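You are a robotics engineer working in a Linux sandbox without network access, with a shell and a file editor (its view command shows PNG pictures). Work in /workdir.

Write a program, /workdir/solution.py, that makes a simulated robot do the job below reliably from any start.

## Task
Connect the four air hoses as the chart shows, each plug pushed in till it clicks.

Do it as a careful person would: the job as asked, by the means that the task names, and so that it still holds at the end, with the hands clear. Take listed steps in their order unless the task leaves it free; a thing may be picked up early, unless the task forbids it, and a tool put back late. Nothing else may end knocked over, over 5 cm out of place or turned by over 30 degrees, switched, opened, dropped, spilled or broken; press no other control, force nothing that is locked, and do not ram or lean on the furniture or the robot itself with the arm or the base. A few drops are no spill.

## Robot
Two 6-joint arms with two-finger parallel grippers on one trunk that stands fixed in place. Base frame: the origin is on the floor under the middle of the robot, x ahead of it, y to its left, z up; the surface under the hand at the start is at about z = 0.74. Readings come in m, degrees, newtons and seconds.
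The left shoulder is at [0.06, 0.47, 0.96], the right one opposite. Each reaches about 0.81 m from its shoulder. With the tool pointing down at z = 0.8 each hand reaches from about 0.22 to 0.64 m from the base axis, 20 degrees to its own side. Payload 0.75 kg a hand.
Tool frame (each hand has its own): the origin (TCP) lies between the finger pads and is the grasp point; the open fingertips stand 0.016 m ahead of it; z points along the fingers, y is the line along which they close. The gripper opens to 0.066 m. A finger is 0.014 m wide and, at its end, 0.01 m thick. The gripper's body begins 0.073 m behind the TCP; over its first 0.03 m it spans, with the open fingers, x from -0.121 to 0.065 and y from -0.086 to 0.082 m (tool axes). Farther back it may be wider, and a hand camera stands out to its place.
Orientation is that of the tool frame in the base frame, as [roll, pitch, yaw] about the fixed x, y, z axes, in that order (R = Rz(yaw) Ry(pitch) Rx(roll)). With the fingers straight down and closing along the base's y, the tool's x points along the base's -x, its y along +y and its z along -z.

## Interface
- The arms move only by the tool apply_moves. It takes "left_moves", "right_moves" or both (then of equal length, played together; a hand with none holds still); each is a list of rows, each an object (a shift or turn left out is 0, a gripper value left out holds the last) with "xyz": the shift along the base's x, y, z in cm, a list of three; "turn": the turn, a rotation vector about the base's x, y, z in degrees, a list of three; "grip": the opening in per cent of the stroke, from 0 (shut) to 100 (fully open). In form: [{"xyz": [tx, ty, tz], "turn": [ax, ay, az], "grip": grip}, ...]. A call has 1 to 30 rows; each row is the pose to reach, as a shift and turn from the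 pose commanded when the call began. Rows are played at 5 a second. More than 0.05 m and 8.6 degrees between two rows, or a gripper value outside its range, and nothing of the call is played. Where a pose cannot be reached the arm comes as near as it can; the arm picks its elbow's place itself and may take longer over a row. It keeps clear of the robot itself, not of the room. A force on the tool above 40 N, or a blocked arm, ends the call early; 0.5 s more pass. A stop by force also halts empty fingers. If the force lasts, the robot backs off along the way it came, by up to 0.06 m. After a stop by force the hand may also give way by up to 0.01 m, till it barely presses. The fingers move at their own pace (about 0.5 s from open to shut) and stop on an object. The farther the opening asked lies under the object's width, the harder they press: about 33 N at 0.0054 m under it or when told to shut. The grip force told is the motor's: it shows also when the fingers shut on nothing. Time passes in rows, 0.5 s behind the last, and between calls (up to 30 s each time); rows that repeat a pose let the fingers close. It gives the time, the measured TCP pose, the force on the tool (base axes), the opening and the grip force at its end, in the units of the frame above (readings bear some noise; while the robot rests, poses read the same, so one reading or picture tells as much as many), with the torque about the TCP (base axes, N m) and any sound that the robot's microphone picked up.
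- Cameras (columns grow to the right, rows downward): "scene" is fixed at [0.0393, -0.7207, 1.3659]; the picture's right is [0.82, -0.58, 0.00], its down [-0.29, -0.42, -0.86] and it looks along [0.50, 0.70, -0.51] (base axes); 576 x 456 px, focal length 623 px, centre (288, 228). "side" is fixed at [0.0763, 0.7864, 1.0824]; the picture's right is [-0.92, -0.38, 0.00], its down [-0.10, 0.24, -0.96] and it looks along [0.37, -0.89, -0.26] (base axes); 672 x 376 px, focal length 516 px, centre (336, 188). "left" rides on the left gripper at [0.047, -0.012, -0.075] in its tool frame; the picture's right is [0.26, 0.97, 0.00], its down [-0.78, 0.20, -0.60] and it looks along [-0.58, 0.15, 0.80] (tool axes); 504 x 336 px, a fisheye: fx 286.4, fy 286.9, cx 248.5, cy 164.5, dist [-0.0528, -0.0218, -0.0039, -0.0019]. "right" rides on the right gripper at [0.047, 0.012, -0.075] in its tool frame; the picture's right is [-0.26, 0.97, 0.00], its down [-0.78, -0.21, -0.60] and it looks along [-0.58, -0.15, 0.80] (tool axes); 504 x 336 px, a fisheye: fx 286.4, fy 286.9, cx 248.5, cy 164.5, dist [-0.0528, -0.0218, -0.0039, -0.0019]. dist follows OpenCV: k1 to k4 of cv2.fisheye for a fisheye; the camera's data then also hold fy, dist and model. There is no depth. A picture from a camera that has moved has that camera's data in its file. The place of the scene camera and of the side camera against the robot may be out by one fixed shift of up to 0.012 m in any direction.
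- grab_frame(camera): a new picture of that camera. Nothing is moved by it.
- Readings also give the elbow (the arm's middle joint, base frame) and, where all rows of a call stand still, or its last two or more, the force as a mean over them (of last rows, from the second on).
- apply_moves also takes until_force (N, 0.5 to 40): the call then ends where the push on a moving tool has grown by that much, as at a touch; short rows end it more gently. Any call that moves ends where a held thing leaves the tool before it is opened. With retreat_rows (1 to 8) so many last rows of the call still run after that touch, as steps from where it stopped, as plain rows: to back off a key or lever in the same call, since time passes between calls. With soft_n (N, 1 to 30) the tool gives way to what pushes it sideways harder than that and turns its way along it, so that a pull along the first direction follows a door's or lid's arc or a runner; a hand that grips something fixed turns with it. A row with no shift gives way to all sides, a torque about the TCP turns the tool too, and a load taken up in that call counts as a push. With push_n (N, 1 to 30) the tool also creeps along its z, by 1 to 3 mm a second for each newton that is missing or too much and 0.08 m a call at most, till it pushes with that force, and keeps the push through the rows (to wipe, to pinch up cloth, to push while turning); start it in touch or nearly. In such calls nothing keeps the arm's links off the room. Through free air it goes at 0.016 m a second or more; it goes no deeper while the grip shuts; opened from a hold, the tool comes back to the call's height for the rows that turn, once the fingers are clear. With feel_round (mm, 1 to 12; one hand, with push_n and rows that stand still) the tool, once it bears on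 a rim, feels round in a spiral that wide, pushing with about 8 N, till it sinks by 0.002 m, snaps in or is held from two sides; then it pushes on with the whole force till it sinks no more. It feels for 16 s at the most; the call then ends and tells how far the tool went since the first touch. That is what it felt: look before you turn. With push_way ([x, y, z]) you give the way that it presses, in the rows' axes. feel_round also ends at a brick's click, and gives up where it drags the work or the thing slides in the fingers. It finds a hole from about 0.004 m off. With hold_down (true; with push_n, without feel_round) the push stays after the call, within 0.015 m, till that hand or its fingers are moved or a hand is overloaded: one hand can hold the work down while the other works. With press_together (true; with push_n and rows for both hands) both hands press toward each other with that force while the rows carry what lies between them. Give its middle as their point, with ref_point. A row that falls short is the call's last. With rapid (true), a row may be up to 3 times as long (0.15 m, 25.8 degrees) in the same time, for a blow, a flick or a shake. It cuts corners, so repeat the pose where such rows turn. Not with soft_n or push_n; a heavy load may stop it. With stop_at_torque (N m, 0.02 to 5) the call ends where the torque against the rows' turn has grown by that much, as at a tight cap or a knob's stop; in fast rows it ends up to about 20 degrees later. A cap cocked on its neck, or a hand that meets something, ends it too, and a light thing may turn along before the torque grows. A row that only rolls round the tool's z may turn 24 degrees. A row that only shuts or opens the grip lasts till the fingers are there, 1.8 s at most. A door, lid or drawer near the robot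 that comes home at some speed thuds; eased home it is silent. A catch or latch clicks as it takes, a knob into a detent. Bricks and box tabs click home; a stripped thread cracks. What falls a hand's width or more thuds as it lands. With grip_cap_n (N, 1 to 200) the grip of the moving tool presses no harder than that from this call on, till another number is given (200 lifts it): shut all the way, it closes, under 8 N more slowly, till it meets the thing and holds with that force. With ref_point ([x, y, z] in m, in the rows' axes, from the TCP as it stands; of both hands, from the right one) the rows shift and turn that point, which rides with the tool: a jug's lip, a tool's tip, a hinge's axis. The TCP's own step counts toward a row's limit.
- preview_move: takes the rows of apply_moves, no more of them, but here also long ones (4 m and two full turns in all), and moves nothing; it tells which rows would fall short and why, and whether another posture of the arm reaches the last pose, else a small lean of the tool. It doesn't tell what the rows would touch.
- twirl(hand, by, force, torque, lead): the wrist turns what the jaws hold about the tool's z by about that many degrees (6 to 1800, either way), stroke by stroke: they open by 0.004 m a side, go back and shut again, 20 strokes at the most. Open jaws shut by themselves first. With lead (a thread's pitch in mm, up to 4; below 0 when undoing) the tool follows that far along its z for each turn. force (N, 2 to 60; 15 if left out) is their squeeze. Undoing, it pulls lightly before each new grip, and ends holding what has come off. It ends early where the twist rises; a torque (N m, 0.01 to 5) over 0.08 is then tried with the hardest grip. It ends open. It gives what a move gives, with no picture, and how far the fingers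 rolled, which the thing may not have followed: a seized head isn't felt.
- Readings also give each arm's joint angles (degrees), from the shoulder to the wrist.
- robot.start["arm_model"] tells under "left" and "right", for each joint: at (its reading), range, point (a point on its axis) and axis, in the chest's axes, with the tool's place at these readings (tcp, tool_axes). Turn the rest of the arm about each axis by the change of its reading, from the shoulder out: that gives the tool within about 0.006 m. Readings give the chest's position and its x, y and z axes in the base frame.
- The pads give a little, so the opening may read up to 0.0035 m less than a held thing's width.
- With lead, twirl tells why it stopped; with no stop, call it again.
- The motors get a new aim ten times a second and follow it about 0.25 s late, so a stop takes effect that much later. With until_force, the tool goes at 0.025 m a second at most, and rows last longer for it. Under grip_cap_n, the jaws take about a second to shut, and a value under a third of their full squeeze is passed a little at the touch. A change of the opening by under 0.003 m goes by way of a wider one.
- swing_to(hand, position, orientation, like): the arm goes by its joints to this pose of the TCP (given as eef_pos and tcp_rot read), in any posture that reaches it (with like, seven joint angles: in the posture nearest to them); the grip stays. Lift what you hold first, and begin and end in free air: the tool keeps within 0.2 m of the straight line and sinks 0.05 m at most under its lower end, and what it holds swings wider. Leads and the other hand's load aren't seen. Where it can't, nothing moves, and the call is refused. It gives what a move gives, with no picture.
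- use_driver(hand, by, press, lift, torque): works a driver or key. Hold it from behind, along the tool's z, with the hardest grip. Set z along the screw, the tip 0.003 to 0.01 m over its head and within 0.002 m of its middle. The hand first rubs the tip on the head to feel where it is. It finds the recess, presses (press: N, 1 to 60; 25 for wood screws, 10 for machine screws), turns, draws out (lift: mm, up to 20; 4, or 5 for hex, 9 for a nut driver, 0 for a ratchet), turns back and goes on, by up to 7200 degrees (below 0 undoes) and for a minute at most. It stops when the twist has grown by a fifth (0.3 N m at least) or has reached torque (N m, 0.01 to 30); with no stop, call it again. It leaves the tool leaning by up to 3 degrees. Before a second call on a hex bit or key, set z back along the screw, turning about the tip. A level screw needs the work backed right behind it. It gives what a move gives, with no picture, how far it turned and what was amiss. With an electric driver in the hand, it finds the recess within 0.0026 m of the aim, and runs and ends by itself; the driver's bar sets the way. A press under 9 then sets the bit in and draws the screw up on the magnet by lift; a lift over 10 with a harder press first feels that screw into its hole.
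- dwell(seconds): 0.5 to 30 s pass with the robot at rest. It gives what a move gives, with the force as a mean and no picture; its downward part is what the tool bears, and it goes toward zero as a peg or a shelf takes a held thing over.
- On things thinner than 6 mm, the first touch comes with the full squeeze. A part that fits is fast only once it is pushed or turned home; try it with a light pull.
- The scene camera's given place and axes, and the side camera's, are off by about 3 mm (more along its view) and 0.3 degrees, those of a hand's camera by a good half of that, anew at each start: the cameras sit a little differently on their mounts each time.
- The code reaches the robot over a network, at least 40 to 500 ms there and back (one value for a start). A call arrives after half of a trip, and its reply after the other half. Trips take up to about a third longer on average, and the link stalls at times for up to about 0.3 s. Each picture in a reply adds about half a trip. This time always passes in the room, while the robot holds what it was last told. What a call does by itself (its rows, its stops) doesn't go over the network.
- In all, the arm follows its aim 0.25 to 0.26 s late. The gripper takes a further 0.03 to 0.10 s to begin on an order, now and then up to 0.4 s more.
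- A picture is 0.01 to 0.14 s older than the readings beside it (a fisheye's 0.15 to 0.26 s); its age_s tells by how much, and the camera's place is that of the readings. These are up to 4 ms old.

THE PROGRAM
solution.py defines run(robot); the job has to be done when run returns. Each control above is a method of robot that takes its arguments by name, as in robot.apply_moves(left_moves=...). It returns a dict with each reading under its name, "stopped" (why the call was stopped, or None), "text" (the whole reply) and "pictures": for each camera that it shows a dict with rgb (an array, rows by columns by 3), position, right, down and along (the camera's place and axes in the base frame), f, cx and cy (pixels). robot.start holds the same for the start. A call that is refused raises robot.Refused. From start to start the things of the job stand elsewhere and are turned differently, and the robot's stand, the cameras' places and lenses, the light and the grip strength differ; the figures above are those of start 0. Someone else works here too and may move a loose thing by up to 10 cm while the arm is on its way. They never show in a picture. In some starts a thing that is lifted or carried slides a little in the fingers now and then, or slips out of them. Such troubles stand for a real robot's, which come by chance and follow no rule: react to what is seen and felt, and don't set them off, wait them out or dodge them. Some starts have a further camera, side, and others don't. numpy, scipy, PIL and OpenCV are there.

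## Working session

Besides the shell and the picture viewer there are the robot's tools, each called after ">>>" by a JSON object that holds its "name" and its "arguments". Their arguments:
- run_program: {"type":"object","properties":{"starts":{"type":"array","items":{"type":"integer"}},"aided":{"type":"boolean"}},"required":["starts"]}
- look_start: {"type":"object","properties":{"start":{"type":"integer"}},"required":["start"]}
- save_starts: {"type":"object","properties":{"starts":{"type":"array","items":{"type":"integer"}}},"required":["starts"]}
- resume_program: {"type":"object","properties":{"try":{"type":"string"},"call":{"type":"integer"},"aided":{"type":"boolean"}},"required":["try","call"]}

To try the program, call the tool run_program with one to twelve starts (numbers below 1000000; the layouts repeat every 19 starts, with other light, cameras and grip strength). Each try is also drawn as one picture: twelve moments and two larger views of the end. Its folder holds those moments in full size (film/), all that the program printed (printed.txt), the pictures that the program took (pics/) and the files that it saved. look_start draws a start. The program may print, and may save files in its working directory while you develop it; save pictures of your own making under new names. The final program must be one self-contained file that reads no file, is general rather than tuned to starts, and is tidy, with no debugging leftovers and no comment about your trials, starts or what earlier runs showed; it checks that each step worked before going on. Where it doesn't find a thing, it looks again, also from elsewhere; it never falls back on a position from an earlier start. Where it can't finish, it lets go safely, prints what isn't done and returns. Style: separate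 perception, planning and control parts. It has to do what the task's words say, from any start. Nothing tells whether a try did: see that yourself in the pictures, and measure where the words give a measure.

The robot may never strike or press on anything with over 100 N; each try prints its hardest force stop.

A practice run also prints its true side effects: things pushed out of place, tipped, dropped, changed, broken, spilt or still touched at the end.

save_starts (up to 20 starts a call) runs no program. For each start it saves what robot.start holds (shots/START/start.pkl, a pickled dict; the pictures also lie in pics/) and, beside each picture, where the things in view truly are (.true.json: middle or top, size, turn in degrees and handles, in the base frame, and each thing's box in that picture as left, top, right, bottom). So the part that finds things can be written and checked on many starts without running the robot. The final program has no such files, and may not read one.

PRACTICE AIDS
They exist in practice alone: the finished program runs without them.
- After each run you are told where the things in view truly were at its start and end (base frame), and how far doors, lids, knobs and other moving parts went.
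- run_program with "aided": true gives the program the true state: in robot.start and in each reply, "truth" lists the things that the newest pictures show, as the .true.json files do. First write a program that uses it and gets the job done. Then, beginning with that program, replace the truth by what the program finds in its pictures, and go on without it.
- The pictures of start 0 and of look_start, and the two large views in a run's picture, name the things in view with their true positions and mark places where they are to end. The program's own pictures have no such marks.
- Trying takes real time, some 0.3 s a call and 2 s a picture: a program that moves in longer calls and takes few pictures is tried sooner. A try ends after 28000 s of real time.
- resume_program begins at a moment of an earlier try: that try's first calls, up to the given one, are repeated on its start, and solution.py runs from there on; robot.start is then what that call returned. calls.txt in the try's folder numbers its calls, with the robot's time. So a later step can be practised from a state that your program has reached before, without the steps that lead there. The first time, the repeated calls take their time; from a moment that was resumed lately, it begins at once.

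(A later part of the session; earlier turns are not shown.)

```bash
cd /workdir; cat src/p4_planning.py
```

```text
# ======================================================================================
# Planning
# ======================================================================================

STAND_OFF = 0.028
CARRY_Z = TABLE_Z + 0.08
HOVER = 0.065
HALF_SHUT = 0.019
PLATFORM = np.array([[(-0.5, -0.7, 0.0), (0.185, 0.7, 0.845)]])
CHART_ZONE = np.array([[(0.085, -0.6, -0.04), (0.4, 0.6, 0.3)]])


def box_edges(low, high, spacing=0.009):
    """Points along the twelve edges of a box."""
    axes = [np.linspace(a, b, int((b - a) / spacing) + 2) for a, b in zip(low, high)]
    points = np.array(list(itertools.product(*axes)))
    return points[((points == low) | (points == high)).sum(axis=1) >= 2]


HAND_POINTS = np.vstack([box_edges(low, high) for low, high in HAND_BOXES])


@functools.lru_cache(maxsize=32)
def finger_points(opening):
    sections = [finger_sections(opening, side) for side in (-1, 1)]
    return np.vstack([np.linspace(a, b, 5).reshape(-1, 3) for finger in sections
                      for a, b in zip(finger, finger[1:])])


def gap_to_boxes(points, boxes):
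    """The least distance between the points and the boxes; below zero if a point is inside."""
    outside = np.maximum(boxes[:, 0] - points[:, None], points[:, None] - boxes[:, 1])
    return np.sqrt((np.maximum(outside, 0) ** 2).sum(axis=2).min()) or outside.max(axis=2).min()


def backed(tool, length):
    """The tool drawn back along its fingers."""
    return moved(tool, -length * tool[:3, 2])


def patch(x_range, y_range):
    """Points that cover a rectangle in a plug's level plane."""
    xs, ys = np.meshgrid(np.arange(*x_range, 0.002), np.arange(*y_range, 0.002))
    return np.c_[xs.ravel(), ys.ravel(), np.zeros(xs.size)]


def finger_room(opening):
    """Points beside a lying plug where the fingers come down."""
    side = patch((-0.015, 0.01), (0.0105, opening / 2 + 0.005))
    return np.vstack([side, side * (1, -1, 1)])


SPOT_CORE = patch((-0.024, 0.026), (-0.022, 0.023))
SPOT_SURROUND = patch((-0.06, 0.036), (-0.034, 0.035))[::3]


def grasping_pose(pose, opening, lean, roll=0.0, skew=0.0, rise=0.001):
    """The tool round a lying plug, with the fingertips at least rise above the table."""
    axes = tool_axes(heading(pose) + skew, lean, roll)
    tool = frame(axes, carry(pose, (-0.002, 0, 0)) - 0.009 * axes[:, 2])
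    lowest = carry(tool, finger_points(opening))[:, 2].min()
    return backed(tool, max(0, TABLE_Z + rise - lowest) / -axes[2, 2])


def usual_hold(lean=np.radians(28)):
    pose = lying_pose(0, 0, 0)
    return squared(inverse(grasping_pose(pose, 0.03, lean)) @ pose)


@dataclass
class Grasp:
    """A way to take a lying plug; direct if the same hand can then put it into its port.

    The fingers go round the plug at the pose tool; half shut, they can sink to the pose sunk.
    """
    hand: str
    manner: tuple
    tool: np.ndarray
    sunk: np.ndarray
    opening: float
    direct: bool
    cost: float


@dataclass
class Approach:
    """A held plug's way into a port, with the hand rolled about the port's axis."""
    fixture: np.ndarray
    port: int
    held: np.ndarray
    roll: float

    def tool(self, depth, aside=(0, 0)):
        plug = port_pose(self.fixture, self.port, depth, self.roll)
        return moved(plug, self.fixture[:3, 1:3] @ aside) @ inverse(self.held)

    def tip(self, tool):
        """Where the plug's tip is, from the middle of the port's mouth."""
        return carry(inverse(self.fixture) @ tool @ self.held, PLUG_TIP * X) - PORT_Y[self.port] * Y

    def entered(self, tool):
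        return self.tip(tool)[0] > 0.0045


class Planner:
    LEANS = (28, 35, 22, 16, 8)
    ROLLS = (0, 7, -7, 14, -14, 21, -21, 28, -28)
    SKEWS = (0, 15, -15, 30, -30, 45, -45, 180, 160, -160, 140, -140)
    STYLES = ((0.031, 0.001, 0), (0.024, 0.001, 0.6), (0.028, 0.0045, 1.2))
    HAND_OVER_COST = 4
    # How far a way rises over its ends, and how far it draws back from the fixture meanwhile.
    DETOURS = ((0, 0), (0.03, 0), (0, 0.04), (0.03, 0.04), (0.06, 0), (0.06, 0.05), (0.1, 0), (0.15, 0),
               (0.15, 0.06))

    def __init__(self, calibration, bench):
        self.calibration, self.bench = calibration, bench
        self.failures = []
        self.handed_over = None

    # --- reach and clearance ---

    def reaches(self, hand, tool, tight=False):
        """Whether the arm has this pose inside its range, neither stretched nor at a straight wrist."""
        joints = self.calibration.joints(hand, tool)
        limits = self.calibration.chains[hand].limits + np.radians([2.5, -2.5])
        _, _, elbow, forearm, bend, _ = np.degrees(joints)
        return (np.all((joints > limits[:, 0]) & (joints < limits[:, 1])) and abs(forearm) < 125
                and elbow > (28 if tight else 36) and bend > (10 if tight else 14))

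    def clearance(self, tool, opening, ignored=None):
        """How far the hand stays from the fixture, the chart, the robot's platform and the plugs."""
        fingers, body = carry(tool, finger_points(opening)), carry(tool, HAND_POINTS)
        points = np.vstack([fingers, body])
        local = carry(inverse(self.calibration.fixture), points)
        boxes = [FIXTURE_BOXES, CHART_ZONE] + [
            [[(-0.04, PORT_Y[port] - 0.008, -0.008), (0, PORT_Y[port] + 0.008, 0.008)]]
            for port in self.bench.home]
        gaps = [gap_to_boxes(local, np.vstack(boxes)), gap_to_boxes(points, PLATFORM),
                body[:, 2].min() - TABLE_Z - 0.018]
        for plug in self.bench.loose:
            if plug is not ignored and distance(plug.pose, tool) < 0.09:
                gaps.append(0.002 + gap_to_boxes(carry(inverse(plug.pose), fingers), np.array(
                    [[(PLUG_TAIL, -0.008, -0.008), (PLUG_TIP - 0.004, 0.008, 0.008)]])))
        return min(gaps)

    def route(self, hand, start, goal, opening, load=None, height=0.0):
        """Joint readings to pass between two tool poses, at this height or as low as is clear.

        Near its ends a way may be as narrow as they are. None if no way is clear.
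        """
        def room(tool):
            return min(self.clearance(tool, opening), self._load_clearance(tool, load) + 0.008)

        def is_clear(tool):
            needed = min(0.012, *(gap - 0.002 + 0.05 * distance(tool, end) for end, gap in ends))
            return tool[2, 3] > floor and room(tool) > needed

        ends = [(start, room(start)), (goal, room(goal))]
        floor = min(start[2, 3], goal[2, 3], TABLE_Z + 0.08) - 0.012
        for rise, back in self.DETOURS if ends[1][1] > 0 else ():
            level = max(start[2, 3], goal[2, 3], height) + rise
            over = [moved(end, (-back, 0, level - end[2, 3])) for end, _ in ends] * bool(rise or back or height)
            path = [self.calibration.joints(hand, pose) for pose in (start, *over, goal)]
            if all(is_clear(self.calibration.tool(hand, joints)) for first, second in zip(path, path[1:])
                   for joints in np.linspace(first, second, 12)):
                return path[1:]
        return None

    def _load_clearance(self, tool, load):
        if load is None:
            return np.inf
        points = carry(inverse(self.calibration.fixture) @ tool @ load, np.vstack([BARREL, NIPPLE]))
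        return gap_to_boxes(points, FIXTURE_BOXES)

    # --- insertions ---

    def approach(self, hand, port, held, tight=False, first_roll=0.0):
        """The least rolled way in which this hand can put the held plug into the port, or None."""
        for roll in [first_roll, *np.radians([0, 8, -8, 16, -16, 24, -24] + [30, -30] * tight)]:
            approach = Approach(self.calibration.fixture, port, held, roll)
            home, outside = approach.tool(NIPPLE_LENGTH), approach.tool(-STAND_OFF)
            poses = (approach.tool(NIPPLE_LENGTH + 0.004), outside, moved(outside, 0.04 * Z))
            if (all(self.reaches(hand, pose, tight) for pose in poses)
                    and min(self.clearance(backed(home, back), 0.026) for back in (0, 0.02))
                    > (0.001 if tight else 0.003)):
                return approach
        return None

    def strongest_approach(self, port):
        """The hand that reaches a seated plug with its elbow bent the most, and its approach."""
        def elbow(choice):
            hand, approach = choice
            return self.calibration.joints(hand, approach.tool(0))[2] if approach else -np.inf

        return max(((hand, self.approach(hand, port, usual_hold(), True)) for hand in HANDS), key=elbow)

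    # --- grasps ---

    def _manners(self, hand, port):
        """Lean, roll and skew of the hand against a lying plug, in degrees, the easiest first."""
        manners = []
        for lean in self.LEANS:
            approach = self.approach(hand, port, usual_hold(np.radians(lean)))
            for roll, skew in itertools.product(self.ROLLS, self.SKEWS):
                direct = approach is not None and skew == 0 and abs(roll) < 22
                askew = abs((skew + 90) % 180 - 90)
                cost = (abs(lean - 28) / 20 + (abs(roll) / 9) ** 1.5 + (askew / 14) ** 1.5 + (askew > 0)
                        + 6 * (abs(skew) > 90) + (3 * abs(approach.roll) if direct else self.HAND_OVER_COST))
                manners.append((cost, direct, (lean, roll, skew)))
        return sorted(manners)

    def best_grasp(self, hand, plug, like=None):
        """The easiest grasp; one in the manner of like is kept unless another is clearly better."""
        best = None
        failures = [manner for manner in self.failures if manner[:2] == (plug.port, hand)]
        for floor, direct, angles in self._manners(hand, plug.port):
            if best and floor >= best.cost:
                break
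            kept = like is not None and like.manner[3:] == angles
            for opening, rise, extra in self.STYLES:
                tool = grasping_pose(plug.pose, opening, *np.radians(angles), rise)
                if not (self.reaches(hand, tool, kept) and self.reaches(hand, backed(tool, HOVER), kept)):
                    break
                if (min(self.clearance(backed(tool, back), opening, plug) for back in (0, 0.03, HOVER))
                        < (0.002 if kept else 0.004)):
                    continue
                crowding = min(8, 60 * self.bench.clutter(carry(plug.pose, finger_room(opening))))
                cost = (floor + extra + crowding * (1 if rise < 0.004 else 0.5)
                        + 1.5 * (like is not None and not kept)
                        + sum(0.5 * (failed[2] == opening) + 1.2 * (failed[3:] == angles) for failed in failures))
                if best is None or cost < best.cost:
                    sunk = grasping_pose(plug.pose, HALF_SHUT, *np.radians(angles), rise - 0.001)
                    best = Grasp(hand, (plug.port, hand, opening, *angles), tool, sunk, opening, direct, cost)
        return best

    # --- handing over by way of the table ---

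    def best_spot(self, plug, hand, hold, shunned):
        """Where this hand lays the plug down, for a hand to take it squarely and put it into its port."""
        takers = [taker for taker in HANDS if self.approach(taker, plug.port, usual_hold())]
        best, best_cost = None, np.inf
        for cost, *place in self._spots(plug, hold.firm):
            if cost >= best_cost:
                break
            spot = lying_pose(*place)
            tool = spot @ inverse(squared(hold.pose))
            if (all(distance(spot, other) > 0.045 for other in shunned)
                    and self.reaches(hand, tool) and self.reaches(hand, moved(tool, 0.07 * Z))
                    and self.clearance(tool, 0.03, plug) > 0.012):
                able = {taker for taker in HANDS if self._takes_easily(taker, spot, plug)}
                cost += 0 if able.intersection(takers) else self.HAND_OVER_COST if able else np.inf
                if cost < best_cost:
                    best, best_cost = spot, cost
        return best

    def _spots(self, plug, firm):
        """Free places with their costs, the cheapest first. A loose hold makes a long way costly."""
        others = [other for other in self.bench.loose if other is not plug]
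        colours = [colour for colour in COLOURS if colour != plug.colour]
        target = port_pose(self.calibration.fixture, plug.port)
        spots = []
        for x, y in itertools.product(np.arange(0.3, target[0, 3] - 0.015, 0.015),
                                      np.arange(-0.36, 0.37, 0.015)):
            yaw, strain = self._at_rest(plug, lying_pose(x, y, 0)[:3, 3])
            spot = lying_pose(x, y, yaw)
            if strain > 10 or any(self._in_the_way(other, plug, spot) for other in others):
                continue
            hose = carry(spot, np.outer(np.linspace(-0.14, 0, 12), X))
            cost = ((6 if firm else 16) * distance(spot, plug.pose) + 5 * distance(spot, target) + strain
                    + 0.2 * sum(self._overhang(other.port, spot) for other in others)
                    + 80 * self.bench.clutter(carry(spot, SPOT_CORE), colours)
                    + 20 * self.bench.clutter(carry(spot, SPOT_SURROUND), colours)
                    + sum(1.5 for other in others if other.colour != plug.colour
                          and np.linalg.norm(hose - other.pose[:3, 3], axis=1).min() < 0.035))
            spots.append((cost, x, y, yaw))
        return sorted(spots)

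    def _at_rest(self, plug, place):
        """The heading that its hose gives a plug laid down here, and a cost for bending or stretching it."""
        fixture = self.calibration.fixture
        for port, colour in self.bench.home.items():
            if colour == plug.colour:
                chord = place - carry(port_pose(fixture, port), (-0.035, 0, 0))
                length, way = np.linalg.norm(chord[:2]), np.sign(PORT_Y[plug.port] - PORT_Y[port])
                bend = np.radians(np.interp(length, (0.14, 0.22), (90, 60)))
                strain = 60 * max(0, 0.19 - length, length - (HOSE_LENGTH - 0.12))
                return (np.arctan2(chord[1], chord[0]) - way * bend,
                        strain if way * chord[1] > 0 else np.inf)
        ahead, aside, _ = carry(inverse(plug.pose), place)
        return heading(plug.pose) + np.arctan2(aside, 0.2 + ahead), 15 * max(0, -ahead)

    @staticmethod
    def _in_the_way(other, plug, spot):
        """Whether another plug lies by the spot or, on the same hose, may be dragged there."""
        ahead, aside, _ = carry(inverse(other.pose), spot[:3, 3])
        dragged = other.pose[:3, 0] @ (spot - plug.pose)[:3, 3] * (other.colour == plug.colour)
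        nearest = np.clip(ahead, min(0, dragged), max(0, dragged))
        return np.hypot(ahead, aside) < 0.05 or np.hypot(ahead - nearest, aside) < 0.035

    def _takes_easily(self, hand, spot, plug):
        """Whether the usual grasp is open to this hand even if the plug comes to lie a little off."""
        offsets = ((0.012, 0, 0), (0, -0.012 * SIDE[hand], 0), (0, 0, 0.25), (0, 0, -0.25))
        tools = [lying_pose(*(np.r_[spot[:2, 3], heading(spot)] + offset)) @ inverse(usual_hold())
                 for offset in offsets]
        return all(self.reaches(hand, tool) and self.reaches(hand, backed(tool, HOVER))
                   and self.clearance(tool, 0.031, plug) > 0.005 for tool in tools)

    # --- the order of work ---

    def assign_ports(self, wiring):
        """Give each loose plug a port; the two ends of a hose keep their sides, so that it doesn't curl."""
        for colour, ports in wiring.items():
            plugs = [plug for plug in self.bench.loose if plug.colour == colour]
            free = sorted(set(ports) - set(self.bench.home) - {plug.port for plug in plugs})
            plugs = [plug for plug in plugs if plug.port is None]
            leftward = np.cross(Z, sum(plug.pose[:3, 0] for plug in plugs) + 0.01 * X)
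            for plug, port in zip(sorted(plugs, key=lambda plug: -plug.pose[:3, 3] @ leftward), free):
                plug.port = port

    def next_step(self, wiring):
        """The plug to take next and its grasp, or None."""
        self.assign_ports(wiring)
        best, best_rank = None, np.inf
        for plug in sorted(self.bench.loose, key=self._patience):
            if self._patience(plug) >= best_rank:
                break
            grasps = [grasp for grasp in (self.best_grasp(hand, plug) for hand in HANDS) if grasp]
            if grasps:
                grasp = min(grasps, key=lambda grasp: grasp.cost)
                rank = self._patience(plug) + 0.05 * grasp.cost
                if rank < best_rank:
                    best, best_rank = (plug, grasp), rank
        return best

    def _patience(self, plug):
        """How well a plug can wait. The nearer to the fixture, the sooner a hose will cover it; it
        should wait for a hose that lies on it to go, and for the plugs before its port."""
        others = [other for other in self.bench.loose if other.colour != plug.colour]
        covered = self.bench.clutter(carry(plug.pose, finger_room(0.028)), {other.colour for other in others})
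        return (25 * (self.calibration.fixture[0, 3] - plug.pose[0, 3]) + 4 * (plug.port in VALVE_PORTS)
                + min(4, 30 * covered) + sum(self._overhang(plug.port, other.pose) for other in others)
                + 1.5 * sum(failed[0] == plug.port for failed in self.failures)
                - 10 * (plug.port == self.handed_over))

    def _overhang(self, port, pose):
        """From 0 to 10: how much a plug in this port, and its hose, hang over a plug that lies here."""
        gap = np.linalg.norm((port_pose(self.calibration.fixture, port) - pose)[:2, 3])
        return np.interp(gap, (0.07, 0.105), (10, 0))
```

```bash
cd /workdir; cat src/p5_control.py
```

```text
# ======================================================================================
# Control
# ======================================================================================

class Setback(Exception):
    """A step that didn't work and may be tried again."""


def attempt(step):
    """Do a step; returns whether it worked, and tells why if it didn't."""
    try:
        step()
    except Setback as setback:
        print(f"Setback: {setback}.")
        return False
    return True


class Link:
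    """The robot, its latest readings and the number of clicks that it has heard."""

    def __init__(self, robot):
        self.robot, self.readings, self.clicks = robot, robot.start, 0

    def _listen(self, reply):
        self.clicks += any(line.startswith("heard") and ("snap" in line or "click" in line)
                           for line in reply["text"].splitlines())
        return reply

    def move(self, hand, rows):
        """Play rows; returns why they were stopped, or None."""
        try:
            self.readings = self._listen(self.robot.apply_moves(**{hand + "_moves": rows}))
        except self.robot.Refused as refusal:
            return f"refused: {refusal}"
        return self.readings["stopped"]

    def stay(self, hand):
        """Make the pose that is read the commanded one; returns whether the robot did so."""
        try:
            self.readings = self._listen(self.robot.swing_to(
                hand=hand, position=self.readings[hand + "_eef_pos"],
                orientation=self.readings[hand + "_tcp_rot"], like=self.readings[hand + "_joint angles"]))
        except self.robot.Refused:
            return False
        return not self.readings["stopped"]

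    def read_pose(self, hand):
        rotation = Rotation.from_euler("xyz", self.readings[hand + "_tcp_rot"], degrees=True)
        return frame(rotation.as_matrix(), self.readings[hand + "_eef_pos"])


class Arm:
    """Moves one arm to true poses. Its joints sag under load and stop short by their friction,
    so the aim leads the goal by both, and by what the last free move still lacked."""

    SAG = np.radians([0, 0.141, 0.131, 0, 0.5, 0])
    FRICTION = np.radians([0.115, 0.12, 0.4, 0.2, 0.16, 0.2])
    FRICTION_BY_LOAD = np.radians([0, 0.087, 0, 0, 0, 0])
    STIFFNESS = np.array([110, 400, 340, 80, 100, 40])
    STILL = np.radians([0.06, 0.06, 0.08, 0.12, 0.1, 0.15])
    MOST_BIAS = (0.004, np.radians(1.6))  # At the tool, and in a joint.

    def __init__(self, hand, link, calibration):
        self.hand, self.link, self.calibration = hand, link, calibration
        self.chain = calibration.chains[hand]
        self.aim, self.aim_known = self.joints, False
        self.ways, self.bias, self.bias_at = np.zeros(6), np.zeros(6), self.joints
        self.hold = None

    @property
    def joints(self):
        return self.chain.solve(self.link.read_pose(self.hand))

    @property
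    def tool(self):
        return self.calibration.tool(self.hand, self.joints)

    @property
    def opening(self):
        return self.link.readings[self.hand + "_width"]

    @property
    def holds(self):
        return self.hold is not None and self.opening > 0.012

    @property
    def force(self):
        return np.array(self.link.readings[self.hand + "_wrist_force"])

    def _lead(self, joints):
        load = self.chain.holding_torques(joints)
        return self.SAG * load + self.ways * (self.FRICTION + self.FRICTION_BY_LOAD * np.abs(load))

    def _bias(self, joints):
        return self.bias * np.exp(-(np.abs(joints - self.bias_at)[:3].max() / np.radians(15)) ** 2)

    def _find_aim(self):
        """At the start and after a stop the robot's aim isn't known; set it anew."""
        if not self.aim_known:
            joints = self.joints
            self.aim_known = self.link.stay(self.hand)
            if self.aim_known:
                self.aim = joints

    def follow(self, path, pace=0.03, opening=None, touching=False):
        """Go through these joint readings in rows of about the length pace."""
        self._find_aim()
        aims, joints, driven = [], self.joints, np.zeros(6, bool)
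        for goal in path:
            moving = np.abs(goal - joints) > self.STILL
            self.ways = np.where(moving, np.sign(goal - joints), self.ways)
            joints, driven = np.where(moving, goal, joints), driven | moving
            aims.append(goal + self._lead(goal) + self._bias(goal))
        self._play(aims, pace, opening)
        joints = self.joints
        if np.abs(joints - path[-1]).max() > np.radians(3):
            self.aim_known = False
            raise Setback(f"the {self.hand} arm didn't get where it should")
        if not touching:
            self._learn(joints, driven)

    def _learn(self, joints, driven):
        lacking, known = self.aim - joints - self._lead(joints), self._bias(joints)
        size = (distance(self.chain.forward(joints), self.chain.forward(joints + lacking)), np.abs(lacking).max())
        lacking /= max(1, *np.divide(size, self.MOST_BIAS))
        self.bias, self.bias_at = known + 0.7 * driven * (lacking - known), joints

    def line(self, *goals, pace=0.015, **options):
        """Go straight from one true pose to the next."""
        poses = [self.tool]
        for goal in goals:
            start, twist = poses[-1], twist_between(poses[-1], goal)
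            count = int(max(np.linalg.norm(twist[:3]) / pace, np.linalg.norm(twist[3:]) / 0.08)) + 1
            poses += [twisted(start, share * twist) for share in np.linspace(0, 1, count + 1)[1:]]
        self.follow([self.calibration.joints(self.hand, pose) for pose in poses[1:]], **options)

    def press(self, *stages):
        """For each pose and force: aim at the pose, and as far beyond as the joints give under the force."""
        self._find_aim()
        aims = []
        for goal, force in stages:
            joints = self.calibration.joints(self.hand, goal)
            give = self.chain.torques(joints, force) / self.STIFFNESS
            aims.append(joints + self._lead(joints) + self._bias(joints) + give)
        self._play(aims, 0.008, None)

    def relax(self, goal):
        self.ways = np.zeros(6)
        self.press((goal, np.zeros(3)))

    def grip(self, opening):
        if self.link.move(self.hand, [{"grip": 100 * opening / FULL_OPENING}] * 2):
            self.aim_known = False

    def _play(self, aims, pace, opening):
        steps = [step for first, second in zip([self.aim] + aims, aims)
                 for step in self._steps(first, second, pace)]
        for first in range(0, len(steps), 28):
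            batch = steps[first:first + 28]
            origin, rows = self.chain.forward(self.aim), []
            for joints in batch + batch[-1:]:
                twist = twist_between(origin, self.chain.forward(joints))
                shift, rotation = twist.reshape(2, 3) @ origin[:3, :3].T
                rows.append({"xyz": (100 * shift).tolist(), "turn": np.degrees(rotation).tolist()})
            if opening is not None:
                rows[0]["grip"] = 100 * opening / FULL_OPENING
            stopped = self.link.move(self.hand, rows)
            if stopped:
                self.aim, self.aim_known = self.joints, False
                raise Setback(f"the {self.hand} arm: {stopped}")
            self.aim = batch[-1]

    def _steps(self, first, second, pace):
        """The aims after first, up to second, close enough together to be rows."""
        poses = [self.chain.forward(joints) for joints in np.linspace(first, second, 9)]
        twists = np.array([twist_between(a, b) for a, b in zip(poses, poses[1:])]).reshape(-1, 2, 3)
        shift, angle = 8 * np.linalg.norm(twists, axis=2).max(axis=0)
        count = max(shift / pace, angle / np.radians(7.5), np.abs(second - first).max() / np.radians(12))
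        return np.linspace(first, second, int(count) + 2)[1:]


class Eyes:
    """Takes pictures with the hand cameras and keeps calibration, chart and bench up to date."""

    MOST_VIEWS = 24

    def __init__(self, link, calibration, chart, bench):
        self.link, self.calibration, self.chart, self.bench = link, calibration, chart, bench
        self.blanks = {hand: Picture(link.robot.start["pictures"][hand], calibration.mount(hand),
                                     np.eye(4), FULL_OPENING) for hand in HANDS}

    def picture(self, arm):
        data = self.link.robot.grab_frame(camera=arm.hand)["pictures"][arm.hand]
        return Picture(data, arm.tool @ self.calibration.mount(arm.hand), arm.tool, arm.opening)

    def imagine(self, hand, tool):
        """A picture that tells what would be in view from this pose, past the open fingers."""
        self.blanks[hand].camera = tool @ self.calibration.mount(hand)
        return self.blanks[hand]

    def locate(self, arm, picture, taken=()):
        """The fixture's pose as the picture shows it, or None; an empty hand calibrates on it."""
        fixture, spread = self.calibration.fixture, self.calibration.spread(arm.hand, arm.joints)
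        doubt, start = np.sqrt(np.diag(spread)[:3].max()), None
        if doubt > 0.003 and not self.bench.home:
            start = match_rings(picture, fixture, spread, 5 if doubt > 0.012 else 2)
            if start is None:
                return None
        fit = fit_face(picture, fixture, 4 * spread, [*self.bench.home, *taken], start)
        if fit is None or fit.edges < 25 or fit.support < 0.6:
            return None
        seen = inverse(picture.camera) @ fit.pose
        if not arm.hold and self.calibration.count(arm.hand) < self.MOST_VIEWS:
            self.calibration.add_view(arm.hand, arm.joints, seen, fit.information)
            picture.tool, picture.camera = arm.tool, arm.tool @ self.calibration.mount(arm.hand)
        return picture.camera @ seen

    def look(self, arm, plates=False, rows=False):
        """Look at the table, and read the plates or the chart's rows if told; returns the plugs seen."""
        picture = self.picture(arm)
        seen = self.locate(arm, picture)
        if plates and seen is not None:
            self.chart.read_plates(picture, seen)
        if rows and self.calibration.count(arm.hand):
            self.chart.read_rows(picture, self.calibration.fixture)
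        if self.calibration.count(arm.hand) < 2:
            return []
        return self.bench.update(picture, self.calibration.fixture)

    def look_at_held(self, arm, colour):
        """Measure the arm's hold anew; returns the fixture's pose as seen past the plug, or None."""
        picture = self.picture(arm)
        arm.hold = find_held_plug(picture, colour, squared(arm.hold.pose), arm.opening)
        if arm.hold is None:
            raise Setback(f"the {colour} plug isn't between the fingers")
        for part in (BARREL, NIPPLE):
            picture.hidden |= grown(picture.silhouette(carry(picture.tool @ arm.hold.pose, part)), 3)
        return self.locate(arm, picture)

    def look_at_ports(self, arm, colours):
        """For those of the ports that are well in view: how deep a plug of its colour is in, or None."""
        picture = self.picture(arm)
        seen = self.locate(arm, picture, colours)
        fixture = self.calibration.fixture if seen is None else seen
        return {port: find_seated_plug(picture, colour, fixture, port)
                for port, colour in colours.items() if shows_port(picture, fixture, port)}


class Hands:
    """The arms' skills: going places, picking, laying down and inserting."""

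    PARKED = (0.34, 0.36, 0.96, -90, 0)
    NUDGES = 0.0013 * np.array([(0, 0), (0, 0), (0, 1), (0, -1), (1, 0), (-1, 0)])
    # Depths of the tip and forces along the port. A light push from the first touch on lets the
    # tip slide into the bore; a bare feed would let the soft waist carry it off sideways.
    FEEDS = ((-0.002, 1.5), (-0.0015, 3), (-0.0005, 4), (0.0005, 4), (0.0015, 4.5), (0.003, 5),
             (0.005, 5), (0.007, 5))
    PUSHES = ((0.011, 9), (0.014, 14), (0.014, 19), (0.014, 24), (0.014, 29))

    def __init__(self, link, calibration, planner, eyes):
        self.link, self.planner, self.eyes = link, planner, eyes
        self.arms = {hand: Arm(hand, link, calibration) for hand in HANDS}
        self.clicked = set()

    # --- going places ---

    def go(self, arm, goal, opening=None, height=0.0):
        widest = round(max(arm.opening, opening or 0), 3)
        path = self.planner.route(arm.hand, arm.tool, goal, widest, arm.hold and arm.hold.pose, height)
        if path is None:
            raise Setback(f"there is no clear way for the {arm.hand} hand")
        arm.follow(path, pace=0.02 if arm.hold else 0.04, opening=opening)

    def park(self, hand):
        arm, pose = self.arms[hand], look_out(hand, *self.PARKED)
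        if distance(arm.tool, pose) > 0.03:
            self.go(arm, pose, FULL_OPENING)

    def take_turn(self, hand):
        """This hand's arm, with the other one out of its way."""
        self.park(other_hand(hand))
        return self.arms[hand]

    def _carry(self, arm, goal, height):
        """Lift the plug to this height, take it across and lower it to the goal."""
        self.go(arm, goal, height=height + goal[2, 3] - (goal @ arm.hold.pose)[2, 3])
        if not arm.holds:
            raise Setback("the plug slipped out of the fingers")

    # --- picking and laying down ---

    def pick(self, plug, grasp):
        """Take the plug off the table."""
        arm = self.take_turn(grasp.hand)
        self.go(arm, backed(grasp.tool, HOVER), 0.04)
        grasp = self._regard(arm, plug, grasp, HOVER)
        arm.line(backed(grasp.tool, 0.02), opening=grasp.opening)
        grasp = self._regard(arm, plug, grasp, 0.02)
        arm.line(backed(grasp.tool, 0.012), grasp.tool, pace=0.006, opening=grasp.opening, touching=True)
        if distance(grasp.tool, grasp.sunk) > 0.0015:
            arm.line(grasp.sunk, opening=HALF_SHUT, touching=True)
        self._close_on(arm, plug.colour, plug.pose)
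        arm.line(moved(arm.tool, 0.025 * Z), pace=0.008)
        self.eyes.look_at_held(arm, plug.colour)

    def _regard(self, arm, plug, grasp, back):
        """Look at the plug from just behind its grasp, and follow it if it lies elsewhere."""
        for _ in range(3):
            if plug not in self.eyes.look(arm):
                raise Setback(f"the {plug.colour} plug isn't where it was")
            grasp = self.planner.best_grasp(arm.hand, plug, like=grasp)
            if grasp is None:
                raise Setback(f"the {plug.colour} plug can't be grasped as it lies")
            twist = twist_between(arm.tool, backed(grasp.tool, back))
            if np.linalg.norm(twist[:2]) < 0.15 * back + 0.002 and np.linalg.norm(twist[3:]) < 0.15:
                return grasp
            if back < HOVER:
                arm.line(backed(arm.tool, 0.02), backed(grasp.tool, back + 0.02), backed(grasp.tool, back))
            else:
                self.go(arm, backed(grasp.tool, back))
        raise Setback(f"the {plug.colour} plug doesn't stay where it is seen")

    @staticmethod
    def _close_on(arm, colour, pose):
        expected = squared(inverse(arm.tool) @ pose)
        arm.grip(0)
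        if not 0.0135 < arm.opening < 0.018:
            raise Setback(f"the fingers closed to {1000 * arm.opening:.1f} mm, not on the {colour} plug alone")
        arm.hold = Hold(expected, False)

    def set_aside(self, arm, plug, shunned):
        """Lay the held plug down where it can be grasped well; the place joins the shunned ones."""
        tip = carry(inverse(self.planner.calibration.fixture) @ arm.tool @ arm.hold.pose, PLUG_TIP * X)
        if tip[0] > -0.008 and abs(tip[2]) < 0.02:
            arm.line(moved(arm.tool, -(tip[0] + STAND_OFF) * X), pace=0.006)
        spot = self.planner.best_spot(plug, arm.hand, arm.hold, shunned)
        if spot is None:
            raise Setback(f"there is no place to lay the {plug.colour} plug down")
        shunned.append(spot)
        self._lay_down(arm, plug, spot)

    def _lay_down(self, arm, plug, spot):
        def laying_pose():
            tool = spot @ inverse(squared(arm.hold.pose))
            return moved(tool, max(0, TABLE_Z + 0.001 - carry(tool, finger_points(0.02))[:, 2].min()) * Z)

        height = min(CARRY_Z, TABLE_Z + 0.03 + 0.3 * distance(arm.tool, laying_pose()))
        self._carry(arm, moved(laying_pose(), 0.022 * Z), height)
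        self.eyes.look_at_held(arm, plug.colour)
        arm.line(laying_pose(), pace=0.006, touching=True)
        if arm.tool[2, 3] > laying_pose()[2, 3] + 0.008:
            arm.line(moved(arm.tool, 0.015 * Z))
            raise Setback(f"something lies under the {plug.colour} plug")
        plug.pose = spot
        self.let_go(arm)

    @staticmethod
    def let_go(arm):
        arm.hold = None
        arm.grip(0.026)
        arm.line(backed(arm.tool, 0.045))

    # --- inserting ---

    def insert(self, arm, plug, planned):
        """Bring the held plug to its port and push it home; returns whether it is in the port."""
        approach = arm.hold.firm and self.planner.approach(arm.hand, plug.port, arm.hold.pose, planned)
        if approach:
            self._carry(arm, approach.tool(-STAND_OFF), CARRY_Z)
        for nudge in self.NUDGES:
            approach = approach and self._sight(arm, plug, approach)
            if approach:
                arm.line(approach.tool(-0.007, nudge), pace=0.008)
                approach = self._sight(arm, plug, approach)
            if not approach:
                return False
            self._enter(arm, approach, nudge)
            if approach.entered(arm.tool):
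                self._push_home(arm, approach)
            if approach.entered(arm.tool):
                return True
            arm.line(approach.tool(-0.02), pace=0.006)
        return False

    def _sight(self, arm, plug, earlier):
        """The approach anew, by plug and port as one picture shows them."""
        seen = self.eyes.look_at_held(arm, plug.colour)
        approach = arm.hold.firm and self.planner.approach(arm.hand, plug.port, arm.hold.pose,
                                                           True, earlier.roll)
        if approach:
            mouths = [carry(fixture, PORT_Y[plug.port] * Y)
                      for fixture in (approach.fixture, earlier.fixture if seen is None else seen)]
            approach.fixture = moved(approach.fixture, mouths[1] - mouths[0])
        return approach

    def _enter(self, arm, approach, nudge):
        """Feed the tip into the bore."""
        arm.line(approach.tool(-0.0028, nudge), pace=0.0025, touching=True)
        arm.press(*[(approach.tool(depth, nudge), force * approach.fixture[:3, 0])
                    for depth, force in self.FEEDS])

    def _push_home(self, arm, approach):
        """Push harder by steps until the plug clicks."""
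        clicks = self.link.clicks
        for depth, force in self.PUSHES:
            pressed = attempt(lambda: arm.press((approach.tool(depth), force * approach.fixture[:3, 0])))
            if not pressed or self.link.clicks > clicks or np.linalg.norm(arm.force) > 35:
                break
        attempt(lambda: arm.relax(approach.tool(min(approach.tip(arm.tool)[0], NIPPLE_LENGTH))))
        if self.link.clicks > clicks:
            self.clicked.add(approach.port)

    def press_seated(self, port, colour, depth):
        """Take hold of a plug that sits in its port, and push it on."""
        hand, approach = self.planner.strongest_approach(port)
        if approach is None:
            raise Setback(f"the seated {colour} plug is out of reach")
        arm, tool = self.take_turn(hand), approach.tool(depth)
        self.go(arm, backed(tool, HOVER), 0.03)
        arm.line(backed(tool, 0.02))
        arm.line(tool, pace=0.006)
        try:
            self._close_on(arm, colour, tool @ approach.held)
            self._push_home(arm, approach)
        finally:
            self.let_go(arm)


def look_out(hand, x, y, z, yaw, lean):
    """A pose to look from, given for the left hand and mirrored for the right one."""
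    return frame(tool_axes(*np.radians([SIDE[hand] * yaw, lean])), (x, SIDE[hand] * y, z))
```

```bash
cd /workdir; cat src/p6_job.py src/dev.py
```

```text
# ======================================================================================
# Job
# ======================================================================================

OVERVIEWS = ((0.33, 0.1, 1.0, 0, 38), (0.33, -0.02, 1.0, 0, 38), (0.33, 0.2, 1.02, 0, 38),
             (0.37, 0.08, 0.97, 0, 42))
LOOK_OUTS = (Hands.PARKED, (0.34, 0.2, 0.95, -85, 0), (0.34, 0.12, 0.95, 80, 0),
             (0.34, 0.3, 0.95, 80, 0), (0.24, 0.12, 0.98, 0, -5), (0.25, 0.3, 0.97, 0, -5),
             (0.26, 0.02, 0.96, 0, 0), (0.32, 0.06, 0.94, 0, 12), (0.32, 0.2, 0.94, 0, 12),
             (0.32, 0.34, 0.94, 0, 12))
HOME_DEPTH = NIPPLE_LENGTH - 0.002
MOST_STEPS = 40


def calibration_poses(hand, fixture):
    """Poses that show the fixture's face from near by and from several sides."""
    side = SIDE[hand]
    for back, y, z, yaw, lean, roll in ((0.15, 0.14, 0.93, 0, 32, 0), (0.11, 0.12, 0.86, 30, 30, 0),
                                        (0.12, 0.1, 0.85, -75, 25, 15), (0.09, 0.17, 0.85, -40, 25, -10),
                                        (0.08, 0.06, 0.84, 0, 30, -15), (0.09, 0.27, 0.84, 0, 32, 5)):
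        place = (fixture[0, 3] - back, side * max(0.02, y + side * fixture[1, 3]), z)
        yield frame(tool_axes(*np.radians([side * yaw, lean, side * roll])), place)


class Job:
    def __init__(self, robot):
        self.link = Link(robot)
        start = robot.start
        chest = frame(nearest_rotation(np.array(start["chest axes"]).T), start["chest position"])
        chains = {hand: Chain(start["arm_model"][hand], chest) for hand in HANDS}
        mounts = {}
        for hand in HANDS:
            data = start["pictures"][hand]
            axes = nearest_rotation(np.array([data["right"], data["down"], data["along"]]).T)
            mounts[hand] = inverse(self.link.read_pose(hand)) @ frame(axes, data["position"])
        self.calibration, self.chart, self.bench = Calibration(chains, mounts), Chart(), Bench()
        self.planner = Planner(self.calibration, self.bench)
        self.eyes = Eyes(self.link, self.calibration, self.chart, self.bench)
        self.hands = Hands(self.link, self.calibration, self.planner, self.eyes)
        self.pressed_again = []

    # --- looking ---

    def stand(self, hand, pose):
        """The arm, brought to this pose with open fingers; None if it doesn't get there."""
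        arm = self.hands.arms[hand]
        twist = twist_between(arm.tool, pose)
        if np.linalg.norm(twist[:3]) < 0.02 and np.linalg.norm(twist[3:]) < 0.15:
            return arm
        if self._is_free(hand, pose) and attempt(
                lambda: self.hands.go(self.hands.take_turn(hand), pose, FULL_OPENING)):
            return arm
        return None

    def _is_free(self, hand, pose):
        return self.planner.reaches(hand, pose) and self.planner.clearance(pose, FULL_OPENING) > 0.025

    def look_from(self, hand, pose, **reading):
        arm = self.stand(hand, pose)
        if arm:
            self.eyes.look(arm, **reading)

    def _views(self, places):
        views = [(hand, look_out(hand, *place)) for hand in HANDS for place in places]
        return [view for view in views if self._is_free(*view)]

    def _face_views(self, *stands):
        """Views toward the fixture from all along it; a stand is distance, height and lean."""
        return self._views([(self.calibration.fixture[0, 3] - back, y, z, yaw, lean)
                            for back, z, lean in stands
                            for y in np.arange(-0.08, 0.4, 0.04) for yaw in (0, -20)])

    def _take_best(self, views, worth):
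        """Take out the view whose picture is worth the most, less the effort of getting there."""
        def promise(view):
            hand, pose = view
            other = self.hands.arms[other_hand(hand)]
            effort = distance(self.hands.arms[hand].tool, pose)
            if effort > 0.02:
                effort += distance(other.tool, look_out(other.hand, *Hands.PARKED))
            return worth(self.eyes.imagine(hand, pose)) - effort

        return views.pop(np.argmax([promise(view) for view in views]))

    def calibrate(self, hand):
        """Look at the fixture from several sides; returns whether it was seen often enough."""
        for place in OVERVIEWS:
            self.look_from(hand, look_out(hand, *place), plates=True, rows=True)
            if self.calibration.count(hand):
                break
        for _ in range(2):
            for pose in calibration_poses(hand, self.calibration.fixture):
                if self.calibration.count(hand):
                    self.look_from(hand, pose, plates=True)
            if self.calibration.count(hand) >= 4:
                return True
        return False

    def read_chart(self):
        """The wiring, after as many looks at chart and plates as it takes; None if it stays unsure."""
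        views = self._face_views((0.1, 0.86, 32), (0.16, 0.99, 38), (0.16, 1.06, 38))
        for _ in range(14):
            if self.chart.wiring():
                break
            fixture = self.calibration.fixture
            view = self._take_best(views, self.chart.worth_of_pictures(fixture))
            self.look_from(*view, plates=True, rows=True)
        return self.chart.wiring()

    def survey(self, most_views):
        """Look over the table until all loose plugs are seen."""
        views = self._views(LOOK_OUTS)
        for _ in range(min(most_views, len(views))):
            if self.bench.accounted_for():
                return
            self.look_from(*self._take_best(views, self.bench.worth_of_pictures(self.calibration.fixture)))

    def inspect(self, colours):
        """Look at all of these ports and note which of them hold their plugs."""
        views, unseen = self._face_views((0.1, 0.89, 26)), dict(colours)
        for _ in range(8):
            if not unseen:
                return
            arm = self.stand(*self._take_best(views, lambda picture: sum(
                shows_port(picture, self.calibration.fixture, port) for port in unseen)))
            for port in self.check_ports(arm, unseen) if arm else ():
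                del unseen[port]

    def check_ports(self, arm, colours):
        """Note which of these ports hold their plugs; returns the ports that were in view.

        A plug that sits short of home, or wasn't heard to click, is pushed again.
        """
        depths = self.eyes.look_at_ports(arm, colours)
        for port, depth in depths.items():
            self.bench.home.pop(port, None)
            if depth is None:
                continue
            sure = depth > HOME_DEPTH and port in self.hands.clicked
            if not sure and self.pressed_again.count(port) < 2:
                self.pressed_again.append(port)
                attempt(lambda: self.hands.press_seated(port, colours[port], depth))
            self.bench.seat(port, colours[port])
        return list(depths)

    # --- working ---

    def work(self, plug, grasp):
        """Take a plug and put it into its port or, if this hand can't, lay it down for a better grasp."""
        arm, shunned = self.hands.arms[grasp.hand], []
        self.planner.handed_over = None
        if not attempt(lambda: self._plug_in(arm, plug, grasp)):
            self.planner.failures.append(grasp.manner)
        for _ in range(3):
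            if arm.holds and attempt(lambda: self.hands.set_aside(arm, plug, shunned)):
                self.planner.handed_over = plug.port
        if arm.opening < 0.02 or arm.tool[2, 3] < TABLE_Z + 0.05:
            attempt(lambda: self.hands.let_go(arm))
        self.bench.disturb()
        if distance(arm.tool, port_pose(self.calibration.fixture, plug.port)) < 0.07:
            self.check_ports(arm, {plug.port: plug.colour})

    def _plug_in(self, arm, plug, grasp):
        self.hands.pick(plug, grasp)
        if self.hands.insert(arm, plug, grasp.direct):
            self.bench.seat(plug.port, plug.colour)
            self.hands.let_go(arm)
        elif grasp.direct:
            self.planner.failures.append(grasp.manner)

    def connect(self, wiring):
        """Work plug by plug until an inspection finds all of them home, or nothing more can be done."""
        colours = {port: colour for colour, ports in wiring.items() for port in ports}
        for _ in range(MOST_STEPS):
            self.survey(4)
            step = self.planner.next_step(wiring)
            if step is None:
                self.inspect(colours)
                self.bench.disturb()
                self.survey(2 * len(LOOK_OUTS))
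                step = self.planner.next_step(wiring)
            if step is None:
                break
            self.work(*step)
        for port, colour in colours.items():
            if port not in self.bench.home:
                print(f"Not done: a {colour} plug isn't in port {port + 1} from the left.")
            elif port not in self.hands.clicked:
                print(f"Not sure: the {colour} plug in port {port + 1} from the left wasn't heard to click.")

    def run(self):
        if not all(self.calibrate(hand) for hand in HANDS):
            print("Not done: no hose is connected, as the valve block and the devices weren't found.")
        elif not self.read_chart():
            print("Not done: no hose is connected, as the chart couldn't be read.")
        else:
            self.connect(self.chart.wiring())
        for hand in HANDS:
            attempt(lambda: self.hands.park(hand))


def run(robot):
    Job(robot).run()


# ---- development wrapper (not part of the final program) ----
import pickle, time, traceback, builtins
np.set_printoptions(precision=2, suppress=True, linewidth=200)
_CAP = 1200
LOG = []; _OUT = []; _SUM = []; _STATE = []
def _n(): return len(LOG) - 1
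def _log(*a): _OUT.append(' '.join(map(str, a)))
def print(*a): _log('!!', *a); _SUM.append('#%d ' % _n() + ' '.join(map(str, a))[:110])
class _Rec:
    def __init__(s, r): s._r = r; s.start = r.start; s.Refused = r.Refused; LOG.append(('start', {}, r.start))
    def __getattr__(s, k):
        f = getattr(s._r, k)
        def g(**a):
            if LOG[-1][2].get('time_s', 0) > _CAP and k == 'apply_moves': raise SystemError('time cap')
            try: r = f(**a)
            except s.Refused as e: _log('REFUSED', k, e); raise
            LOG.append((k, a, r))
            for l in r['text'].splitlines():
                if l.startswith('heard'): _log('      #%d' % _n(), l)
            return r
        return g
def _pose(T):
    return '(%.4f %.4f %.4f) yaw %.1f pitch %.1f' % (*T[:3, 3], np.degrees(heading(T)), np.degrees(np.arcsin(T[2, 0])))
def _wrap(cls, name, after=None, before=None):
    f = getattr(cls, name); static = isinstance(cls.__dict__[name], staticmethod)
    def g(*a, **k):
        if before: before(*a, **k)
        t = time.process_time(); r = f(*a, **k)
        _CPU[name] = _CPU.get(name, 0) + time.process_time() - t
        if after: after(r, *a, **k)
        return r
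    setattr(cls, name, staticmethod(g) if static else g)
_CPU = {}
def _follow(r, s, path, *a, **k):
    g = s.calibration.tool(s.hand, path[-1])
    _log('      #%d %s t=%.0f' % (_n(), s.hand[0], s.link.readings['time_s']), s.tool[:3, 3] * 1000, 'miss', (s.tool - g)[:3, 3] * 1000, 'bias', np.degrees(s.bias), 'F', s.force, 'w', s.opening)
_wrap(Arm, 'follow', _follow)
_wrap(Arm, 'press', lambda r, s, *st: _log('      #%d press %.0f' % (_n(), np.linalg.norm(st[-1][1])), 'miss', (s.tool - st[-1][0])[:3, 3] * 1000, np.degrees(twist_between(st[-1][0], s.tool)[3:]), 'lack', np.degrees(s.aim - s.joints), 'F', s.force, 'w', s.opening))
_wrap(Arm, 'grip', lambda r, s, o: _log('      #%d grip' % _n(), o, s.opening, 'F', s.force, _pose(s.tool)))
def _loc(r, s, arm, *a, **k):
    c = s.calibration
    _log('    #%d locate' % _n(), arm.hand, None if r is None else twist_between(c.fixture, r) * ([1000] * 3 + [57.3] * 3), _pose(c.fixture), np.degrees(c.offsets(arm.hand)))
_wrap(Eyes, 'locate', _loc)
def _plugs(r): return '; '.join('%s%s %.3f %.3f %.3f %.0f l%.1f' % (p.colour[0], '' if p.port is None else p.port, *p.pose[:3, 3], np.degrees(heading(p.pose)), p.lead) for p in r)
_wrap(Eyes, 'look', lambda r, s, arm, **k: _log('    #%d plugs' % _n(), _plugs(r), ('chart', s.chart.pose[:2, 3], len(s.chart.labels)) if k else ''))
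def _pic(r, s, arm): _STATE.append(dict(n=_n(), hand=arm.hand, camera=r.camera, tool=r.tool, opening=arm.opening, fixture=s.calibration.fixture, home=dict(s.bench.home), hold=arm.hold and arm.hold.pose, values=s.calibration.values, loose=[(p.colour, p.pose, p.port) for p in s.bench.loose]))
_wrap(Eyes, 'picture', _pic)
_wrap(Eyes, 'look_at_held', lambda r, s, arm, c: _log('    #%d held' % _n(), arm.hold.pose[:3, 3] * 1000, 'lean %.1f yaw %.1f' % (np.degrees(np.arctan2(arm.hold.pose[2, 0], -arm.hold.pose[0, 0])), np.degrees(arm.hold.pose[1, 0])), 'firm', arm.hold.firm, 'w', arm.opening))
_wrap(Eyes, 'look_at_ports', lambda r, s, arm, c: _log('    #%d PORTS' % _n(), {p: d and round(d * 1000, 1) for p, d in r.items()}))
def _g(g): return '%s cost %.1f direct %d' % (g.manner, g.cost, g.direct)
def _step(r, s, w):
    _log('STEP #%d' % _n(), r and (r[0].colour, _pose(r[0].pose), _g(r[1]))); _log('   known', _plugs(s.bench.loose), 'stale', [p.port for p in s.bench.loose if p not in s.bench.fresh])
    if r: _SUM.append('%s%d%s' % (r[0].colour[0], r[0].port, r[1].hand[0].upper()))
_wrap(Planner, 'next_step', _step)
_wrap(Planner, 'best_spot'); _wrap(Job, 'survey'); _wrap(Planner, 'route')
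_wrap(Hands, '_regard', lambda r, s, arm, p, g, b: _log('  REGARD', _g(r), _pose(p.pose)))
_wrap(Hands, '_lay_down', None, lambda s, arm, p, spot: (_log('  LAY', _pose(spot)), _SUM.append('lay')))
_wrap(Hands, '_sight', lambda r, s, arm, p, a: _log('  SIGHT', r and (r.tip(arm.tool) * 1000, round(np.degrees(r.roll)))))
_wrap(Hands, '_enter', lambda r, s, arm, a, n: (_log('  ENTER', a.entered(arm.tool), a.tip(arm.tool) * 1000, 'nudge', n * 1000), a.entered(arm.tool) or _SUM.append('miss')))
_wrap(Hands, '_push_home', lambda r, s, arm, a: (_log('  PUSH', a.port in s.clicked, a.tip(arm.tool) * 1000), _SUM.append('click' if a.port in s.clicked else 'NOCLICK')))
_wrap(Hands, 'press_seated', None, lambda s, *a: print('press_seated', a))
_wrap(Job, 'read_chart', lambda r, s: (_log('CHART #%d' % _n(), r, '\n', np.hstack([s.chart._likeness(sp, ports) for sp, ports, _ in s.chart.COLUMNS])), _SUM.append('chart#%d' % _n() + ('' if r == {'yellow': (2, 6), 'green': (3, 7), 'blue': (4, 0), 'red': (5, 1)} else ' WRONG'))))
_wrap(Job, 'inspect', None, lambda s, c: (_log('INSPECT #%d' % _n()), _SUM.append('inspect')))
_wrap(Job, '_take_best')
_run = run
def run(robot):
    try: _run(_Rec(robot))
    except Exception: print(traceback.format_exc()[-300:]); _log(traceback.format_exc())
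    finally:
        _log('cpu', {k: round(v) for k, v in _CPU.items()})
        open('log.txt', 'w').write('\n'.join(_OUT) + '\n'); builtins.print(' '.join(_SUM)[-700:], 't=%.0f' % max(r.get('time_s', 0) for _, _, r in LOG))
        pickle.dump(_STATE, open('state.pkl', 'wb'))
        pickle.dump([(k, a, dict(r, pictures={c: {n: v for n, v in p.items() if n != 'rgb'} for c, p in r['pictures'].items()})) for k, a, r in LOG], open('log.pkl', 'wb'))
```

```bash
cd /workdir; cat t_view.py; cat mont.py; ls runs/013_start23 runs/013_start23/pics; cat runs/013_start23/log.txt | cut -c1-200
```

```text
from t_rec import *
import json
from mont import mont
def state(run): return {s['n']:s for s in pickle.load(open(f'runs/{run}/state.pkl','rb'))}
def load(run,n,S=None):
    S=S or state(run); s=S[n]; fs=sorted((f for f in __import__('os').listdir(f'runs/{run}/pics') if f.endswith('png') and not f.startswith('000')),key=lambda f:int(f.split('_')[0]))
    f=f"runs/{run}/pics/"+fs[len(fs)-len(S)+sorted(S).index(n)][:-4]; assert f.endswith(s['hand'])
    d=json.load(open(f+'.json')); d['rgb']=cv2.imread(f+'.png')[...,::-1].copy()
    return Picture(d,s['camera'],s['tool'],s['opening']),d['rgb'][...,::-1].copy(),s
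def draw(im,pic,pose,col=(255,0,255),k=1):
    for P in (BARREL,NIPPLE):
        u=(pic.project(carry(pose,P))+0.5)*k-0.5; cv2.polylines(im,[cv2.convexHull(np.round(u*16).astype(np.int32))],True,col,1,cv2.LINE_AA,4)
if __name__=='__main__':
    ims=[];lab=[]
    for a in sys.argv[1:]:
        run,ns=a.split(':'); S=state(run)
        for n in ns.split(','):
            n=max(k for k in S if k<=int(n)); pic,im,s=load(run,n,S)
            if s['hold'] is None:
                b=Bench(); b.home=s['home']
                for p in b.update(pic,s['fixture']): draw(im,pic,p.pose)
            ims.append(im); lab.append(f'{run}#{n}')
    mont(ims,3 if len(ims)>4 else 2,'v/a.png',1,lab)
import cv2, numpy as np, sys
def mont(ims, cols, out, scale=1, labels=None):
    h=max(i.shape[0] for i in ims); w=max(i.shape[1] for i in ims)
    rows=(len(ims)+cols-1)//cols
    M=np.zeros((rows*h,cols*w,3),np.uint8)
    for k,i in enumerate(ims):
        if i.ndim==2: i=cv2.cvtColor(i,cv2.COLOR_GRAY2BGR)
        i=i.copy()
        if labels: cv2.putText(i,str(labels[k]),(4,16),0,0.55,(255,0,255),2)
        M[k//cols*h:k//cols*h+i.shape[0],k%cols*w:k%cols*w+i.shape[1]]=i
    if scale!=1: M=cv2.resize(M,None,fx=scale,fy=scale,interpolation=cv2.INTER_CUBIC if scale>1 else cv2.INTER_AREA)
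    cv2.imwrite(out,M)
if __name__=='__main__':
    out=sys.argv[1]; cols=int(sys.argv[2]); sc=float(sys.argv[3])
    mont([cv2.imread(f) for f in sys.argv[4:]],cols,out,sc,[ '/'.join(f.split('/')[-3:]).replace('/pics','').replace('.png','') for f in sys.argv[4:]])
runs/013_start23:
calls.txt
film
film.png
log.pkl
log.txt
pics
printed.txt
solution.py
state.pkl

runs/013_start23/pics:
000_left.json
000_left.png
000_right.json
000_right.png
000_scene.json
000_scene.png
000_side.json
000_side.png
006_left.json
006_left.png
008_left.json
008_left.png
011_left.json
011_left.png
013_left.json
013_left.png
      #2 r t=4 [ 339.88 -359.17  959.8 ] miss [-0.2  0.8 -0.2] bias [-0.12 -0.12  0.1   0.   -0.14 -0.12] F [7.9 4.4 1.2] w 0.0661
      #4 l t=8 [329.11  98.93 998.82] miss [-0.9 -1.  -1.2] bias [-0.03 -0.08  0.04 -0.23  0.08  0.16] F [  4.7 -12.6   0.3] w 0.0659
    #5 locate left None (0.5300 0.0000 0.7800) yaw 0.0 pitch 0.0 [0. 0. 0. 0. 0. 0.]
    #5 plugs  ('chart', array([0.74, 0.  ]), 0)
      #6 l t=10 [ 328.11  -21.26 1000.12] miss [-1.9 -1.2  0.1] bias [-0.15  0.06 -0.09 -0.02  0.13  0.04] F [-4.4 15.7 -4.1] w 0.0659
    #7 locate left None (0.5300 0.0000 0.7800) yaw 0.0 pitch 0.0 [0. 0. 0. 0. 0. 0.]
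    #7 plugs  ('chart', array([0.74, 0.  ]), 0)
      #8 l t=13 [ 329.41  199.13 1019.22] miss [-0.6 -0.8 -0.8] bias [-0.01 -0.08  0.07 -0.24  0.    0.16] F [ 4.1 -9.5  2.1] w 0.0659
    #9 locate left None (0.5300 0.0000 0.7800) yaw 0.0 pitch 0.0 [0. 0. 0. 0. 0. 0.]
    #9 plugs  ('chart', array([0.74, 0.  ]), 0)
      #10 l t=15 [369.31  79.72 969.92] miss [-0.7 -0.2 -0.1] bias [-0.02  0.01  0.03 -0.2  -0.03 -0.09] F [-4.3 10.1 -0.6] w 0.0659
    #11 locate left None (0.5300 0.0000 0.7800) yaw 0.0 pitch 0.0 [0. 0. 0. 0. 0. 0.]
    #11 plugs  ('chart', array([0.74, 0.  ]), 0)
!! Not done: no hose is connected, as the valve block and the devices weren't found.
      #12 l t=20 [340.41 358.85 959.8 ] miss [ 0.4 -1.2 -0.2] bias [-0.15 -0.07  0.05  0.03  0.09 -0.16] F [ 9.4 -3.7 -0.7] w 0.0659
cpu {'route': 0, 'follow': 0, 'picture': 0, 'locate': 1, 'look': 2}
```

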